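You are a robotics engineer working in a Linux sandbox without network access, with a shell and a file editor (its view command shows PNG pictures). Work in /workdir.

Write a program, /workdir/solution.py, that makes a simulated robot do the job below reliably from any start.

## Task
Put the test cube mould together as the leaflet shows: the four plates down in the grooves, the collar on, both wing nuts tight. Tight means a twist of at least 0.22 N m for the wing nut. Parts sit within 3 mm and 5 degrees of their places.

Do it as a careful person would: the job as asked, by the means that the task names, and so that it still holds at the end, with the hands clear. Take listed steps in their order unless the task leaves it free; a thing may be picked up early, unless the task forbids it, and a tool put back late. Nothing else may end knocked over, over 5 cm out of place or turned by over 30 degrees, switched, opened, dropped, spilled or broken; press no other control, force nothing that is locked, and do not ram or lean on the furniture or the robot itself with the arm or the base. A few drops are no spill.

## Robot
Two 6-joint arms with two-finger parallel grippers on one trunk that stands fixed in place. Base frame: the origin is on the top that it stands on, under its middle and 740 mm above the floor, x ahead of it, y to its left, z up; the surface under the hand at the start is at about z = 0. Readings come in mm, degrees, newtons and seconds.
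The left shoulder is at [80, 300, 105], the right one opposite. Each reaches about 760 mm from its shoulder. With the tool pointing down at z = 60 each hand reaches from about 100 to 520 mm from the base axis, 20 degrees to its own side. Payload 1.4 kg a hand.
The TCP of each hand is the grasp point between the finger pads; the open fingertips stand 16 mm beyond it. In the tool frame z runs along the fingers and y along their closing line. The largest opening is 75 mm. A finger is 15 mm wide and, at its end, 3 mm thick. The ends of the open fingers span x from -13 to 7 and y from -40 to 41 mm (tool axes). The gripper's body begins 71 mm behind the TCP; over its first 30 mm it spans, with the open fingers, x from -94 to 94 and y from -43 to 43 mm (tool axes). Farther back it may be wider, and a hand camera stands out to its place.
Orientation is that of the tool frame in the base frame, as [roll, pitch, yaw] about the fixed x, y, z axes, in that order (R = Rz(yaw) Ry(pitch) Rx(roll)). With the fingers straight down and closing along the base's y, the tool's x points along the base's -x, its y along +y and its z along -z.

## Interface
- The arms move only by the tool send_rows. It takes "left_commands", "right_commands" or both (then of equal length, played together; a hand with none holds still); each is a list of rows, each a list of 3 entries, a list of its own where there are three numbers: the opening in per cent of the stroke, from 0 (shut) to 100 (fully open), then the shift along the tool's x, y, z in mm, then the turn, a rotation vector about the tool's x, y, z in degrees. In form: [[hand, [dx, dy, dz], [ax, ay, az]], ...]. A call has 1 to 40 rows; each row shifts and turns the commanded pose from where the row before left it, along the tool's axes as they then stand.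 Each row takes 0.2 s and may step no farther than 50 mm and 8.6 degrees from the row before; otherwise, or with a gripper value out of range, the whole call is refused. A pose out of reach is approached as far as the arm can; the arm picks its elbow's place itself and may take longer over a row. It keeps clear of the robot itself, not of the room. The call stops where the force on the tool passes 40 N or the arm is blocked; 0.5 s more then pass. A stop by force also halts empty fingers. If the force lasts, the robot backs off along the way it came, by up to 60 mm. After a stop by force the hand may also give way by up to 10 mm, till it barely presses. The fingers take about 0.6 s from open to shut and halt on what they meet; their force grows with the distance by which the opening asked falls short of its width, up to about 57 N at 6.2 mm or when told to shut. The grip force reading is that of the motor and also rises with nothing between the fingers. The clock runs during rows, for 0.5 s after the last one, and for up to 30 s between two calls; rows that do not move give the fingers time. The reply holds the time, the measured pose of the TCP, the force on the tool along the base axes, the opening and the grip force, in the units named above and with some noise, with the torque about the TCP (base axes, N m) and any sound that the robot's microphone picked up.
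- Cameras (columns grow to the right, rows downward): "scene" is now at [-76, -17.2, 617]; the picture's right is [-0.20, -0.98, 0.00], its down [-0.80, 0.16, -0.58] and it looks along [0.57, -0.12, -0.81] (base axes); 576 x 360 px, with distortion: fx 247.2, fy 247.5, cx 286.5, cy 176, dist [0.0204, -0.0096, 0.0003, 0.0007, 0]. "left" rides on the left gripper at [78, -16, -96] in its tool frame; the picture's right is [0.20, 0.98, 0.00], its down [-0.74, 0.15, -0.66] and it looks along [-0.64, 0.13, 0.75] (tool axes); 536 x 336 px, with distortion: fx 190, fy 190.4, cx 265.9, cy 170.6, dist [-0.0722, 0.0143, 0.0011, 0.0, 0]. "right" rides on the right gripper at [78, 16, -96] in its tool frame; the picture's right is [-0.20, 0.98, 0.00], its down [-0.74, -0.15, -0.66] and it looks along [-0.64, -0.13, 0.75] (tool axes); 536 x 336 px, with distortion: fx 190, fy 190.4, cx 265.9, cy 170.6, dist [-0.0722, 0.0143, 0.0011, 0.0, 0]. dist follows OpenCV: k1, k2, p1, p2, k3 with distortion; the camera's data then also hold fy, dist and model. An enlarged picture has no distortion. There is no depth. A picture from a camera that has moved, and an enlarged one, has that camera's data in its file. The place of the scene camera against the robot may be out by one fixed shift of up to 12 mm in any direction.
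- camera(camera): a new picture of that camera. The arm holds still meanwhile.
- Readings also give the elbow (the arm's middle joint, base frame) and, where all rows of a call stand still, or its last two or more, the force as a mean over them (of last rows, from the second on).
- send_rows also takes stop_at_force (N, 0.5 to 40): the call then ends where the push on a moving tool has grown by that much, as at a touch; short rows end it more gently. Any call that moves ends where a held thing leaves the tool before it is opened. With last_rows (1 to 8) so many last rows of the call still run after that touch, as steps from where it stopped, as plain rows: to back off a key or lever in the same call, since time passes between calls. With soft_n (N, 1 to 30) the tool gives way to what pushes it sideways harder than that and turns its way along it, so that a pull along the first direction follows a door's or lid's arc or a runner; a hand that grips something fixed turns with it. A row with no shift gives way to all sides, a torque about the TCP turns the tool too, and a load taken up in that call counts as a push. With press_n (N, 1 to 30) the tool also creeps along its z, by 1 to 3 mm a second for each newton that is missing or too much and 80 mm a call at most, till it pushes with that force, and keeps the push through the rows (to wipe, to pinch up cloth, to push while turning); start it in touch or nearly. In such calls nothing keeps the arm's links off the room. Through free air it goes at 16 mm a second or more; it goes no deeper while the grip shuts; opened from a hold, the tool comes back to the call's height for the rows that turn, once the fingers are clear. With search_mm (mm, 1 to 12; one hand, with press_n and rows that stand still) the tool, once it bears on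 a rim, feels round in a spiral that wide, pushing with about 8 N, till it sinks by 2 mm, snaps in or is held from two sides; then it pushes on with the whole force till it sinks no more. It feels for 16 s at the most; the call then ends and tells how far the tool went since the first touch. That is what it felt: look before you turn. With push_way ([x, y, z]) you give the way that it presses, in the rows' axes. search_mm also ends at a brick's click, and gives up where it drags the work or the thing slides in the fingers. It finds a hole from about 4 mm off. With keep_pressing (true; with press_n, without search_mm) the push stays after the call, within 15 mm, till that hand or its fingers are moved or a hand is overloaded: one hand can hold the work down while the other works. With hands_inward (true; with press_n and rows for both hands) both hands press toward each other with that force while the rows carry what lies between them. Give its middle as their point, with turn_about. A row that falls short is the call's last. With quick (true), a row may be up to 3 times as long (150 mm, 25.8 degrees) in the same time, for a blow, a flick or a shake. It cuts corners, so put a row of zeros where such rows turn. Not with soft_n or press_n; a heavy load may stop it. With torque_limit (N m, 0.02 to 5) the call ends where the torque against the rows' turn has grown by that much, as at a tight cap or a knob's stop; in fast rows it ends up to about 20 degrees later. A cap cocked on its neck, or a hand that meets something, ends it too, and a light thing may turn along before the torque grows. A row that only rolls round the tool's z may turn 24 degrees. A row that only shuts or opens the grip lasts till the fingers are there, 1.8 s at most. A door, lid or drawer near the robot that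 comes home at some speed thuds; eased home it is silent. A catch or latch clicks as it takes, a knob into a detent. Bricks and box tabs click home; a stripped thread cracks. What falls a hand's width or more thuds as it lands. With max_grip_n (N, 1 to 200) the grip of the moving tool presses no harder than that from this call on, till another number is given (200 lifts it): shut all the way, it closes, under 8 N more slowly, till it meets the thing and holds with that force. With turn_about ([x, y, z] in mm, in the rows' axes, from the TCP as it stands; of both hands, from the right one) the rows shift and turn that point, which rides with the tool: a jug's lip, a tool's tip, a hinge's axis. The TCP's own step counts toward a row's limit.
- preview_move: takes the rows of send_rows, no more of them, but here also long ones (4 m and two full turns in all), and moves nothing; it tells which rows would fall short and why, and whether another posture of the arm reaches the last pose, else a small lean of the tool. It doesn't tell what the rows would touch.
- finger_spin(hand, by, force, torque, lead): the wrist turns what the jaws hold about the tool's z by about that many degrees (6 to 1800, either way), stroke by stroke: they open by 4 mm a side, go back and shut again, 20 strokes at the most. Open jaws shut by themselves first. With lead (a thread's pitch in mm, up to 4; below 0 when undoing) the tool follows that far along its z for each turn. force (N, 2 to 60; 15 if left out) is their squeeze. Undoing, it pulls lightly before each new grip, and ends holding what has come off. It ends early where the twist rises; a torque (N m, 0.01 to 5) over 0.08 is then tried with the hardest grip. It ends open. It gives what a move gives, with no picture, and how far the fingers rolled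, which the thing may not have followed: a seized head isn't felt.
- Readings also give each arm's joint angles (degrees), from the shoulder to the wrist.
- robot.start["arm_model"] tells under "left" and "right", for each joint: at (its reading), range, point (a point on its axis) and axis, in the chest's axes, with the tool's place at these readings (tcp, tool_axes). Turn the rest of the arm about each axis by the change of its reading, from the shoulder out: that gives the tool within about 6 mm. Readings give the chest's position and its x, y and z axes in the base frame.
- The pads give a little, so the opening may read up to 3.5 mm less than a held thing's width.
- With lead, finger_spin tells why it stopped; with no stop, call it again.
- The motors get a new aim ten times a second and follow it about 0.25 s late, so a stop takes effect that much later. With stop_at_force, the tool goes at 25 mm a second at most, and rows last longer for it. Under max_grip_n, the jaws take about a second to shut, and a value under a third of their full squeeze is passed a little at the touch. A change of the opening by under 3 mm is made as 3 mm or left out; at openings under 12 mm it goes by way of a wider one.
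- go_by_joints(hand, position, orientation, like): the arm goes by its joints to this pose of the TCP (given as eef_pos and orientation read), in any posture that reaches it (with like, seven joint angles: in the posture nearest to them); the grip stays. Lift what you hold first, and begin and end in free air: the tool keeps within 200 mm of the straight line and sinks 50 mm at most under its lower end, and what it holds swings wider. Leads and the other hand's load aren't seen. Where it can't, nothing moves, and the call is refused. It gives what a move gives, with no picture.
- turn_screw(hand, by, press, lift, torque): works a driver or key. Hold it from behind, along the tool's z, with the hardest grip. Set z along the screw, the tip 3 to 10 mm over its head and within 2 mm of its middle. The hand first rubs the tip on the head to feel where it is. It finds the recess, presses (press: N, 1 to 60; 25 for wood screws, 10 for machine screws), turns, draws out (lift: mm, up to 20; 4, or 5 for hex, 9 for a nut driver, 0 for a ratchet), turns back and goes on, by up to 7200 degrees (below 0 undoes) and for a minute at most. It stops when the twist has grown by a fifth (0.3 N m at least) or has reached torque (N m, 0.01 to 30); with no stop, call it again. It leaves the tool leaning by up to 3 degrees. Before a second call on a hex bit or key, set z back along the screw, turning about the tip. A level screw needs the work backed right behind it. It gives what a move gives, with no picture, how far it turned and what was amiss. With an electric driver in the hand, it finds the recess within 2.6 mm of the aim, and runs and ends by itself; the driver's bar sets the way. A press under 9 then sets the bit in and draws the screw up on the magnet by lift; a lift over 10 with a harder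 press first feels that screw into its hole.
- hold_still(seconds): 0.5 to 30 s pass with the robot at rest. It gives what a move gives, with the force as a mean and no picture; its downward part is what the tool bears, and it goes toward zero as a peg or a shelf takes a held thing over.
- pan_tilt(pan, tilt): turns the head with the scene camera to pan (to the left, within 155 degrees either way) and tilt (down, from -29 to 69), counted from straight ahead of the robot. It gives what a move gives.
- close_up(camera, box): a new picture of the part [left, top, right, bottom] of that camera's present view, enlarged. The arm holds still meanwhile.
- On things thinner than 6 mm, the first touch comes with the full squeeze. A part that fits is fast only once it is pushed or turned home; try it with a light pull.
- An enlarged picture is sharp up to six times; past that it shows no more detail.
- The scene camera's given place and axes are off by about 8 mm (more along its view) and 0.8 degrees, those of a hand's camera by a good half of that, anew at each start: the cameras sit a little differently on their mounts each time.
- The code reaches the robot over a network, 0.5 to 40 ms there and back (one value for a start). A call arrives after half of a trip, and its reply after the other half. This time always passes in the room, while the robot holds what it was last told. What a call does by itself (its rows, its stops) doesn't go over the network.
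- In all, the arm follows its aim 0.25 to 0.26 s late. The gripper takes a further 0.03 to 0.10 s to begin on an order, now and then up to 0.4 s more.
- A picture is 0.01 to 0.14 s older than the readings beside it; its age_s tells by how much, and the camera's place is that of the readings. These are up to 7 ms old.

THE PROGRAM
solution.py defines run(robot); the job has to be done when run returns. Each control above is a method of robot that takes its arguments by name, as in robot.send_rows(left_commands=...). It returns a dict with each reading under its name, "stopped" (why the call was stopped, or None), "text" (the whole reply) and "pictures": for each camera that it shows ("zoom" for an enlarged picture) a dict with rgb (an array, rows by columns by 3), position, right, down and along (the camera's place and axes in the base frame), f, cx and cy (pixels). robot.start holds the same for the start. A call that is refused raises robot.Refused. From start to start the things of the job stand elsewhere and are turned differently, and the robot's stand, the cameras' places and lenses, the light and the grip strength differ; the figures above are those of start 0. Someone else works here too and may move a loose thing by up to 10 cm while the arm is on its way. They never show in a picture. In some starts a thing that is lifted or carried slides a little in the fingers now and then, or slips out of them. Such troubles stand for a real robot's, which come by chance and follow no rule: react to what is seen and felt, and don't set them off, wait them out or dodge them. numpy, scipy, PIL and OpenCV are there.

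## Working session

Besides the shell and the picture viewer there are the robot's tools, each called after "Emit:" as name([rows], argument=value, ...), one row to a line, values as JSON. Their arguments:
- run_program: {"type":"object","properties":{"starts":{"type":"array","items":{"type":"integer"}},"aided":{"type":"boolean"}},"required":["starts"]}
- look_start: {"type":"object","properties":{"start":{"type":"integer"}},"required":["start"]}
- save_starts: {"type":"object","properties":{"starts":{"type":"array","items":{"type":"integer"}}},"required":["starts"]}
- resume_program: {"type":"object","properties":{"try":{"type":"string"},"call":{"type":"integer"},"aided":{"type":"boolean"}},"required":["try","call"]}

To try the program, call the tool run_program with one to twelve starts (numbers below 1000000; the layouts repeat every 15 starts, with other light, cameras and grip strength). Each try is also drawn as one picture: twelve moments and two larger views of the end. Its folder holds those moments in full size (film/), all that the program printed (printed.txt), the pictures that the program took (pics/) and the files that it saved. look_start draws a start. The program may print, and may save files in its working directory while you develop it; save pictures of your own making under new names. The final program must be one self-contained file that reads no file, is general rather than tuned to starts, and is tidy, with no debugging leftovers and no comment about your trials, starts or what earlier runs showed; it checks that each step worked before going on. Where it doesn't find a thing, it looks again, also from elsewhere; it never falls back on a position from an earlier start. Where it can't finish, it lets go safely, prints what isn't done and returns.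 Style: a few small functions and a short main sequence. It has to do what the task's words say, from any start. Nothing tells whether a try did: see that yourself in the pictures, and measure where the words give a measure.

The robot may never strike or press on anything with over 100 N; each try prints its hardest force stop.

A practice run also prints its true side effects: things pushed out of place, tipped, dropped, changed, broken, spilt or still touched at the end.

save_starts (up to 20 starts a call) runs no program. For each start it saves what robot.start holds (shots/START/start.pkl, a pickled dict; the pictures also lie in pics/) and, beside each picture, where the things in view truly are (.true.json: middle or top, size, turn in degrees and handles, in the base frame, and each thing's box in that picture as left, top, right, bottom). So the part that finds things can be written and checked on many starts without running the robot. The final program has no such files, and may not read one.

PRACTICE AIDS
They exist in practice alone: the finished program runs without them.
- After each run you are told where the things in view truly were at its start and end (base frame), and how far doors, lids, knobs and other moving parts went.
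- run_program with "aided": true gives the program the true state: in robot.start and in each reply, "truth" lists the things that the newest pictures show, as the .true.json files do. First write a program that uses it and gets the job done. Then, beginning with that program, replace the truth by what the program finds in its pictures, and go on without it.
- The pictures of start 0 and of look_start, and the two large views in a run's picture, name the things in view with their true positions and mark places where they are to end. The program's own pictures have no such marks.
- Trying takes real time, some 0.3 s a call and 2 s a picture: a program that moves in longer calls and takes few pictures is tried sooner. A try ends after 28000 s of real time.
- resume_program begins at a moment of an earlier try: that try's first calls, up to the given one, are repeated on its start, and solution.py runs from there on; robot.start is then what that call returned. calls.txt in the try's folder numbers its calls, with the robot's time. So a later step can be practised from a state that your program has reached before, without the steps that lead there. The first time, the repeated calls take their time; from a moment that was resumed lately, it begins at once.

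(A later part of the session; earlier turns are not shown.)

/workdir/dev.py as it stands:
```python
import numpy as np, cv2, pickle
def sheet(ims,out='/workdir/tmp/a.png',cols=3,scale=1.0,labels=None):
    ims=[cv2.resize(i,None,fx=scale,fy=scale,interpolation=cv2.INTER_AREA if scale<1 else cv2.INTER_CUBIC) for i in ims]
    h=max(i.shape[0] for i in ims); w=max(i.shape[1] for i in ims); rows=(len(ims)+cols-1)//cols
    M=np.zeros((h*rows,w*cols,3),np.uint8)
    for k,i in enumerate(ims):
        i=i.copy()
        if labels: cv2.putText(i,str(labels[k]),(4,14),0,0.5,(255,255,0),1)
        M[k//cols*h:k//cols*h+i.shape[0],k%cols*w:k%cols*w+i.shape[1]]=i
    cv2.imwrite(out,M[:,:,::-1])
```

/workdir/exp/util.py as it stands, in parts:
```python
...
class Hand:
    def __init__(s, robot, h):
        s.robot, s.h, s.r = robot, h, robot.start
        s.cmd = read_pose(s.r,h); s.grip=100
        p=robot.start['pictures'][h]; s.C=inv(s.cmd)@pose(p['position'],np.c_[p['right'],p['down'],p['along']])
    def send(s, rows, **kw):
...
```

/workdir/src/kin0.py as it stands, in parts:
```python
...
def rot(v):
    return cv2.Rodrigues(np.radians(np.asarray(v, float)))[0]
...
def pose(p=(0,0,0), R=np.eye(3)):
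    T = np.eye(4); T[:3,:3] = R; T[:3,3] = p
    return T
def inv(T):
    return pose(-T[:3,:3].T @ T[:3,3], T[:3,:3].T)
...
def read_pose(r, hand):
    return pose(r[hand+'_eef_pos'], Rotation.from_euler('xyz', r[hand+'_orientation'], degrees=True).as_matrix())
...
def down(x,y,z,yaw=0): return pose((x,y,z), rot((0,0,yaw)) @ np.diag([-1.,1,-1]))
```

View /workdir/tmp/a.png

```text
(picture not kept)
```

View /workdir/tmp/b.png

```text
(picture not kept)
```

```bash
cd /workdir; python3 - <<'E'
from dev import *
exec(open('/workdir/src/kin0.py').read())
L=pickle.load(open('runs/006_start0/log.pkl','rb'))
def rect(l,origin,ax,ay,w,h,s=5):
    p=l['pic']; T=read_pose(l['r'],l['hand'])
    a,b=np.meshgrid(np.arange(w*s)/s,np.arange(h*s)/s)
    P=np.array(origin)+a[...,None]*ax+b[...,None]*ay
    X=(P@T[:3,:3].T+T[:3,3]-p['position'])@np.c_[p['right'],p['down'],p['along']]
    u=(X[...,:2]/X[...,2:]*p['f']+(p['cx'],p['cy'])).astype(np.float32)
    im=cv2.remap(p['rgb'],u[...,0],u[...,1],cv2.INTER_CUBIC)
    im=(255*(im/255.)**.6).astype(np.uint8)
    for k in range(0,w,10): cv2.line(im,(k*s,0),(k*s,h*s),(0,255,255),1); cv2.putText(im,str(int(np.dot(origin,ax)+k)),(k*s+2,12),0,.4,(255,255,0))
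    for k in range(0,h,10): cv2.line(im,(0,k*s),(w*s,k*s),(0,255,255),1); cv2.putText(im,str(int(np.dot(origin,ay)+k)),(2,k*s+12),0,.4,(255,255,0))
    return im
X,Y,Z=np.eye(3)
sheet([rect(L[77],(-110,0,-110),X,Z,140,140),rect(L[74],(5,-70,-110),Y,Z,140,140)],cols=2)
E
```

```text
(no output)
```

View /workdir/tmp/a.png

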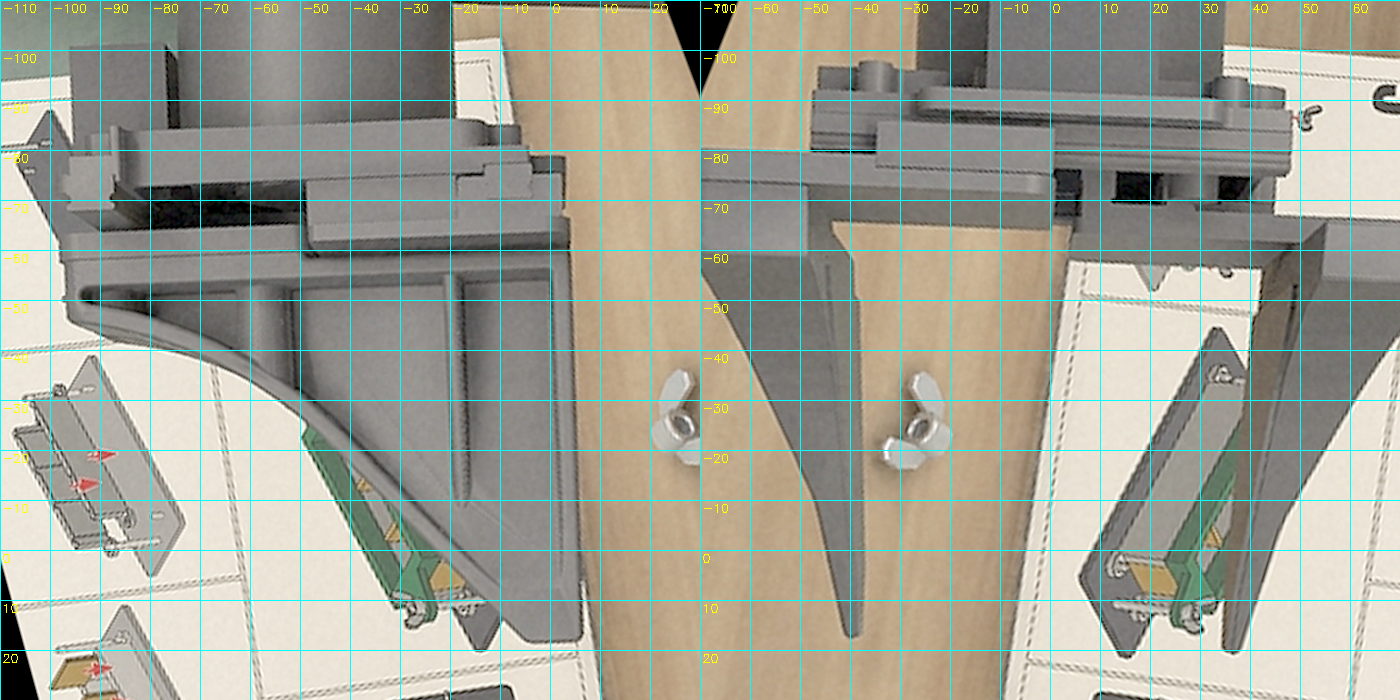

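```bash
cd /workdir
cat > src/shape0.py <<'E'
def unit(v):
    return v / (np.linalg.norm(v, axis=-1, keepdims=True) + 1e-12)
def apply(T, P):
    return np.asarray(P, float) @ T[:3, :3].T + T[:3, 3]
def ring(x, y, r, a0=0, a1=345, n=24):
    a = np.radians(np.linspace(a0, a1, n))
    return np.c_[x + r*np.cos(a), y + r*np.sin(a)]
def prism(outline, z0, z1, top=None):
    top = outline if top is None else top
    return np.array([np.c_[outline, np.full(len(outline), z0)], np.c_[top, np.full(len(top), z1)]], float)
def box(x0, x1, y0, y1, z0, z1):
    return prism([(x0,y0),(x1,y0),(x1,y1),(x0,y1)], z0, z1)
def mirrored(solids, axis=0):
    return solids + [s * np.where(np.arange(3) == axis, -1, 1) for s in solids]

class Shape:
    """A union of convex prisms, with points sampled along its edges."""
    def __init__(self, solids, holes=(), step=2.0, like=None):
        planes, edges = [], []
        for lo, hi in solids:
            lo2, hi2, mid = np.roll(lo, -1, 0), np.roll(hi, -1, 0), (lo + hi).mean(0) / 2
            at = np.r_[(lo + lo2 + hi + hi2) / 4, [lo.mean(0), hi.mean(0)]]
            n = unit(np.r_[np.cross(hi2 - lo, hi - lo2), [np.cross(lo - mid, lo2 - mid).sum(0), np.cross(hi - mid, hi2 - mid).sum(0)]])
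            n *= np.sign(((at - mid) * n).sum(1))[:, None]
            planes.append(np.c_[n, -(n * at).sum(1)])
            wall = n[:-2]
            edges += [np.stack([lo, lo2, wall, 0*wall + n[-2]], 1), np.stack([hi, hi2, wall, 0*wall + n[-1]], 1), np.stack([lo, hi, wall, np.roll(wall, 1, 0)], 1)]
        self.first = np.cumsum([0] + [len(p) for p in planes[:-1]])
        self.planes = np.concatenate(planes).astype(np.float32)
        self.corners = np.concatenate([s.reshape(-1, 3) for s in solids])
        solid_edges = sum(map(len, edges))
        for rim, n in holes:
            edges.append(np.stack([rim, np.roll(rim, -1, 0), 0*rim + n, 0*rim + n], 1))
        a, b, n1, n2 = np.concatenate(edges).transpose(1, 0, 2)
        self.count = like.count if like else np.ceil(np.linalg.norm(b - a, axis=1) / step).astype(int)
        k = np.repeat(np.arange(len(a)), self.count)
        along = np.concatenate([(np.arange(c) + .5) / c for c in self.count])
        P, n1, n2 = a[k] + (b - a)[k] * along[:, None], n1[k], n2[k]
        sharp = ((n1 * n2).sum(1) < .75) | (k >= solid_edges)
        flush = self.inside(P + .2*(n1 - n2)) != self.inside(P + .2*(n2 - n1))
        self.keep = keep = like.keep if like else ~(sharp & flush) & ~self.inside(P + .2*(n1 + n2))
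        self.points, self.n1, self.n2, self.sharp = P[keep], n1[keep], n2[keep], sharp[keep]
        self.tangents = unit(b - a)[k][keep]
    def distance(self, P):
        d = P.astype(np.float32) @ self.planes[:, :3].T + self.planes[:, 3]
        return np.maximum.reduceat(d, self.first, 1).min(1)
    def inside(self, P):
        return self.distance(P) < 0
    def hides(self, P, eye, margin=-.05):
        """Which of the points P this shape hides from the eye (all in its own frame)."""
        d0 = P.astype(np.float32) @ self.planes[:, :3].T + self.planes[:, 3] - margin
        d1 = (self.planes[:, :3] @ eye + self.planes[:, 3] - margin).astype(np.float32)
        t = d0 / (d0 - d1 + 1e-9)
        enter = np.where(d0 > 0, np.where(d1 > 0, 2, t), 0)
        leave = np.where(d1 > 0, t, 1)
        return (np.maximum.reduceat(enter, self.first, 1) < np.minimum.reduceat(leave, self.first, 1)).any(1)
    def visible(self, eye):
        f1, f2 = ((eye - self.points) * self.n1).sum(1) > 0, ((eye - self.points) * self.n2).sum(1) > 0
        k = np.flatnonzero((self.sharp & (f1 | f2)) | (f1 != f2))
        return k[~self.hides(self.points[k], eye)]

class View:
    """An undistorted picture with its camera."""
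    def __init__(self, pic):
        self.rgb, self.f, self.c = pic['rgb'], pic['f'], np.array([pic['cx'], pic['cy']])
        self.T = pose(pic['position'], Rotation.from_matrix(np.c_[pic['right'], pic['down'], pic['along']]).as_matrix())
        self.size = np.array(self.rgb.shape[1::-1])
        log = np.log(cv2.GaussianBlur(self.rgb.astype(np.float32), (0, 0), .7) + 15)
        self.tone = log @ np.float32([[.3, 1.2, -.9], [.4, 0, 1.8], [.3, -1.2, -.9]])
    def project(self, P):
        X = (P - self.T[:3, 3]) @ self.T[:3, :3]
        return X[..., :2] / np.maximum(X[..., 2:], 1) * self.f + self.c
    def within(self, uv, margin=3):
        return ((uv > margin) & (uv < self.size - 1 - margin)).all(-1)

def seen_edges(view, shape, T, others=()):
    eye = view.T[:3, 3]
    k = shape.visible(apply(inv(T), eye))
    P = apply(T, shape.points[k])
    ok = view.within(view.project(P))
    for other, To in others:
        ok[ok] = ~other.hides(apply(inv(To), P[ok]), apply(inv(To), eye), .8)
    return k[ok]

def edge_frame(view, shape, T, k):
    P = apply(T, shape.points[k]); uv = view.project(P)
    t = unit(view.project(P + .5 * shape.tangents[k] @ T[:3, :3].T) - uv)
    return P, uv, t, t[:, ::-1] * (1, -1)

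def edge_offsets(view, uv, t, n, reach):
    """For each edge point: how far along its normal the likeliest picture edge lies, and how strong it is."""
    s = np.arange(-int(2*reach) - 4, int(2*reach) + 5)
    line = uv[:, None] + s[:, None] * n[:, None]
    prof = sum(cv2.remap(view.tone, (line + a * t[:, None]).astype(np.float32), None, cv2.INTER_LINEAR, borderMode=cv2.BORDER_REPLICATE) for a in (-3, -1.5, 0, 1.5, 3)) / 5
    g = np.linalg.norm(prof[:, 2:] - prof[:, :-2], axis=2)
    a, m, b = g[:, :-2], g[:, 1:-1], g[:, 2:]
    at = s[2:-2] + np.clip((a - b) / (2 * (a - 2*m + b) - 1e-9), -.5, .5)
    strength = m**2 / (m**2 + .12**2) * ((m >= a) & (m > b))
    best = (strength * np.sqrt(m) * np.exp(-.5 * (at / reach)**2)).argmax(1)
    i = np.arange(len(uv))
    return at[i, best], strength[i, best]

def nudge(T, d, about):
    return pose(about + d[:3], rot(d[3:])) @ pose(-about) @ T

def refine(views, shape, T, others=(), reaches=(6, 4, 3, 2, 1.5, 1.5), slack=(20, 20, 20, 8, 8, 8)):
    """Moves the pose T till the shape's edges lie on the pictures' edges. Gives the pose and the share of edges found."""
    total = np.zeros(6); prior = np.diag(1 / np.square(slack, dtype=float))
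    ks = [seen_edges(v, shape, T, others) for v in views]
    if sum(map(len, ks)) < 10: return T, 0.
    about = apply(T, shape.points[np.concatenate(ks)].mean(0))
    for i, reach in enumerate(reaches):
        if i in (2, 4): ks = [seen_edges(v, shape, T, others) for v in views]
        J, r, w = [], [], []
        for view, k in zip(views, ks):
            if len(k) == 0: continue
            P, uv, t, n = edge_frame(view, shape, T, k)
            off, strength = edge_offsets(view, uv, t, n, reach)
            X = (P - view.T[:3, 3]) @ view.T[:3, :3]
            g = np.c_[n, -(n * X[:, :2]).sum(1) / X[:, 2]] * (view.f / X[:, 2:]) @ view.T[:3, :3].T
            J.append(np.c_[g, np.radians(np.cross(P - about, g))]); r.append(off); w.append(strength)
        if not J: return T, 0.
        J, r, w = np.concatenate(J), np.concatenate(r), np.concatenate(w)
        d = np.zeros(6)
        for scale in (reach, reach * .6, reach * .5):
            W = w / (1 + ((r - J @ d) / scale)**2)**2 / (4 * reach**2)
            d = np.linalg.solve(J.T @ (J * W[:, None]) + prior, J.T @ (W * r) - prior @ total)
        T = nudge(T, d, about); total += d; about = about + d[:3]
    return T, float((w * np.exp(-.5 * ((r - J @ d) / 1.3)**2)).mean())

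def edge_maps(view, blur):
    """How near each pixel is to a picture edge, for eight edge directions."""
    gx, gy = (cv2.Sobel(view.tone, cv2.CV_32F, *d, scale=.25) for d in ((1, 0), (0, 1)))
    xx, yy, xy = (cv2.GaussianBlur((a * b).sum(2), (0, 0), 1) for a, b in ((gx, gx), (gy, gy), (gx, gy)))
    power, angle = np.hypot(xx - yy, 2 * xy), np.arctan2(2 * xy, xx - yy)
    strength = power / (power + .1**2)
    size = 2 * int(blur / 2) + 1
    return np.array([cv2.GaussianBlur(cv2.dilate(strength * np.maximum(np.cos(angle - b * np.pi / 4), 0)**2, np.ones((size, size))), (0, 0), blur / 2) for b in range(8)])

def search(view, shape, starts, reach, others=(), blur=4, keep=3):
    """Slides each start pose over the table within reach mm; gives the poses that lie best on the picture's edges."""
    maps, found = edge_maps(view, blur), []
    for T in starts:
        k = seen_edges(view, shape, T, others)
        if len(k) < 10: continue
        P, uv, t, n = edge_frame(view, shape, T, k[::len(k) // 120 + 1])
        way = np.round(np.arctan2(n[:, 1], n[:, 0]) * 8 / np.pi).astype(int) % 8
        step = max(blur * np.linalg.norm(P.mean(0) - view.T[:3, 3]) / view.f, reach / 14)
        g = np.arange(-int(reach / step), int(reach / step) + 1) * step
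        shifts = np.stack(np.meshgrid(g, g, [0]), -1).reshape(-1, 1, 3)
        uv = view.project(P + shifts)
        u, v = np.clip(np.round(uv), 0, view.size - 1).astype(int).transpose(2, 0, 1)
        score = np.where(view.within(uv), maps[way, v, u], .15).mean(1)
        found.append((score.max(), pose(shifts[score.argmax(), 0]) @ T))
    return [T for _, T in sorted(found, key=lambda f: -f[0])[:keep]]
E
cat > exp/models0.py <<'E'
def base_shape(p, like=None):
    t,r,sx,sr,sh,px,py,pr,ph,W=p
    out=np.concatenate([ring(a*(138-r),b*(W-r),r,k*90,k*90+90,5) for k,(a,b) in enumerate(((1,1),(-1,1),(-1,-1),(1,-1)))])
    pins=mirrored([prism(ring(px,py,pr),t,ph)],1)
    return Shape([prism(out,0,t)]+mirrored(pins+[prism(ring(sx,0,sr),t,sh)]),like=like)
BASE_P=[8,7,120,4,87,103,29,3,26,56]
def side_shape(p, like=None):
    L,t,g,gw,ex,ey,er,eh,hr,H,pitch,ex0=p   # grooves face +y; wall y -t/2..t/2
    ends=[-L]+[x*pitch+d for x in(-1.5,-.5,.5,1.5) for d in (-gw,gw)]+[L]
    lands=[box(a,b,t/2-g,t/2,0,H) for a,b in zip(ends[::2],ends[1::2])]
    eye=prism(np.r_[[(ex0,ey-er)],ring(ex,ey,er,-90,90,9),[(ex0,ey+er)]],0,eh)
    return Shape([box(-L,L,-t/2,t/2-g,0,H)]+lands+mirrored([eye]),[(prism(ring(s*ex,ey,hr),0,eh)[1],(0,0,1)) for s in(-1,1)],like=like)
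SIDE_P=[93,9,3,3.5,103,1,9.5,6,3.7,50,56,93]
def plate_shape(p, like=None):
    return Shape([box(-p[0]/2,p[0]/2,-p[1]/2,p[1]/2,0,p[2])],like=like)
PLATE_P=[55,6,50]
def collar_shape(p, like=None):
    L,W,l,w,H,ew,ex,er,ez,hr,a=p
    ear=prism(np.r_[[(L,-ew)],ring(ex,0,er,-a,a,9),[(L,ew)]],ez,H)
    return Shape(mirrored([box(-L,L,w,W,0,H)],1)+mirrored([box(l,L,-w,w,0,H),ear]),[(prism(ring(s*ex,0,hr),0,H)[1],(0,0,1)) for s in(-1,1)],like=like)
COLLAR_P=[93,34,80,25,20,23,120,13,14,5,70]
def nut_shape(p, like=None):
    r0,r1,h,b,t=p[:5]
    wing=prism(np.reshape(p[5:],(-1,2)),-t,t)[...,[0,2,1]]
    return Shape([prism(ring(0,0,r0),0,h,ring(0,0,r1))]+mirrored([wing]),[(prism(ring(0,0,b),0,h)[i],(0,0,2*i-1)) for i in(0,1)],step=.8,like=like)
NUT_P=[8,7,11,4.3,1.5, 6.5,2, 14,5.5, 19.5,14.5, 19.5,21, 16,24, 11.5,22, 6,11]
def draw(view,shape,T,others=(),im=None,s=1,col=(255,0,255)):
    if im is None: im=cv2.resize(view.rgb,None,fx=s,fy=s,interpolation=cv2.INTER_CUBIC)
    k=seen_edges(view,shape,T,others)
    for u in (view.project(apply(T,shape.points[k]))+.5)*s-.5: cv2.circle(im,tuple(int(x) for x in np.round(u*16)),8,col,-1,cv2.LINE_AA,4)
    return im
def fit_shape(fn,p,free,items,reaches=(3,3,2,2,1.5,1.5,1.5),sig=1.0):
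    p=np.array(p,float); p0=p.copy()
    for reach in reaches:
        S=fn(p); D=[(fn(p+.01*np.eye(len(p))[j],S).points-S.points)/.01 for j in free]
        n_=len(free); H=np.eye(n_)/sig**2; b=(p0-p)[free]/sig**2
        for it in items:
            view,T,oth=it
            T,sc=refine([view],S,T,oth,(reach,reach)); it[1]=T
            k=seen_edges(view,S,T,oth)
            P,uv,t,n=edge_frame(view,S,T,k); off,w=edge_offsets(view,uv,t,n,reach)
            X=(P-view.T[:3,3])@view.T[:3,:3]
            g=np.c_[n,-(n*X[:,:2]).sum(1)/X[:,2]]*(view.f/X[:,2:])@view.T[:3,:3].T
            J=np.c_[g,np.radians(np.cross(P-P.mean(0),g))]; K=np.array([((d[k]@T[:3,:3].T)*g).sum(1) for d in D]).T
            W=w/(1+(off/reach)**2)**2
            A=J.T@(J*W[:,None])+np.eye(6)*1e-2; B=J.T@(K*W[:,None]); Ai=np.linalg.inv(A)
            H+=K.T@(K*W[:,None])-B.T@Ai@B; b+=K.T@(W*off)-B.T@Ai@(J.T@(W*off))
        p[free]+=np.linalg.solve(H,b)
    print('params',p.round(2).tolist(),'\n sd',np.sqrt(np.diag(np.linalg.inv(H))))
    return p
def finger_shape(like=None):
    def lv(z,x0,t,g=0): return np.array([(x0,g,z),(7,g,z),(7,g+t,z),(x0,g+t,z)],float)
    L=[lv(16,-4,3),lv(-14,-33,10,1),lv(-35,-60,20,2),lv(-66,-94,32,3.5)]
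    return Shape([np.array([a,b]) for a,b in zip(L,L[1:])])
FINGER=finger_shape()
def fingers(Ttool,width):
    return [(FINGER,Ttool@pose((0,width/2,0))),(FINGER,Ttool@pose((0,-width/2,0),np.diag([1.,-1,1])))]
_inv=inv
def scene_views():
    import json
    out={}
    for i in range(6,13):
        d=json.load(open(f'/workdir/runs/002_start0/pics/{i:03d}_zoom.json')); d['rgb']=cv2.imread(f'/workdir/runs/002_start0/pics/{i:03d}_zoom.png')[:,:,::-1].copy(); out[i]=View(d)
    return out
def locate(view,S,T,oth=(),reach=25,yaws=range(-8,9,2)):
    c=search(view,S,[T@pose(R=np.eye(3)) if y==0 else nudge(T,np.array([0,0,0,0,0,y]),T[:3,3]) for y in yaws],reach,oth,blur=6)
    return max((refine([view],S,t,oth,(10,8,6,4,3,2,1.5,1.5)) for t in c),key=lambda x:x[1],default=(T,0))
E
cat > exp/f1.py <<'E'
from dev import *
for f in ('src/kin0.py','src/shape0.py','exp/models0.py'): exec(open('/workdir/'+f).read())
L=pickle.load(open('runs/006_start0/log.pkl','rb'))
SV=scene_views()
S=base_shape(BASE_P); print(len(S.points))
T0=pose((312,25,0),rot((0,0,99)))
items=[];ims=[];lab=[]
t0=time.time()
for i,l in enumerate(L):
    if l['tag']!='base': continue
    v=View(l['pic']); oth=fingers(read_pose(l['r'],l['hand']),75)
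    T,sc=locate(v,S,T0,oth); items.append([v,T,oth]); ims.append(draw(v,S,T,oth)); lab.append(f'{i} {sc:.2f}')
print(time.time()-t0, lab)
sheet(ims[::3],cols=4,scale=.85,labels=lab[::3])
pickle.dump([it[1] for it in items],open('tmp/baseT.pkl','wb'))
E
PYTHONPATH=. python3 exp/f1.py
```

```text
Traceback (most recent call last):
  File "/workdir/exp/f1.py", line 1, in <module>
    from dev import *
  File "/workdir/dev.py", line 1, in <module>
    import numpy as np, cv2, pickle
ModuleNotFoundError: No module named 'cv2'
```

View /workdir/tmp/a.png

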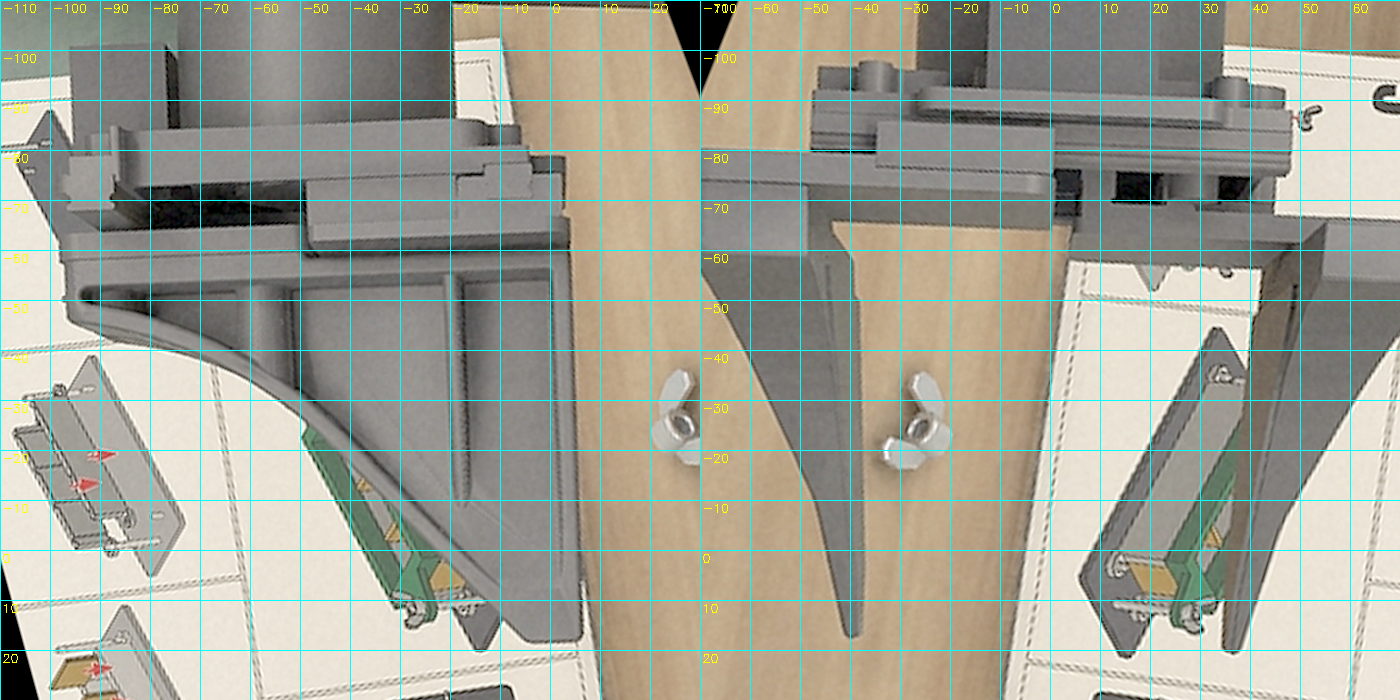

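```bash
cd /workdir; python3 - < exp/f1.py
```

```text
3792
7.149625539779663 ['30 0.64', '31 0.72', '32 0.62', '33 0.64', '34 0.68', '35 0.69', '36 0.63', '37 0.63', '38 0.59', '39 0.67', '40 0.65', '41 0.55', '42 0.76', '43 0.65', '44 0.67', '45 0.72', '46 0.67', '47 0.76', '48 0.64', '49 0.72', '50 0.74', '51 0.70', '52 0.65', '53 0.66', '54 0.64', '55 0.75', '56 0.76', '57 0.59', '58 0.74', '59 0.73', '60 0.68', '61 0.75', '62 0.67', '63 0.80', '64 0.74', '65 0.53', '66 0.73', '67 0.70', '68 0.82', '69 0.70', '70 0.45', '71 0.73', '72 0.73', '73 0.41']
```

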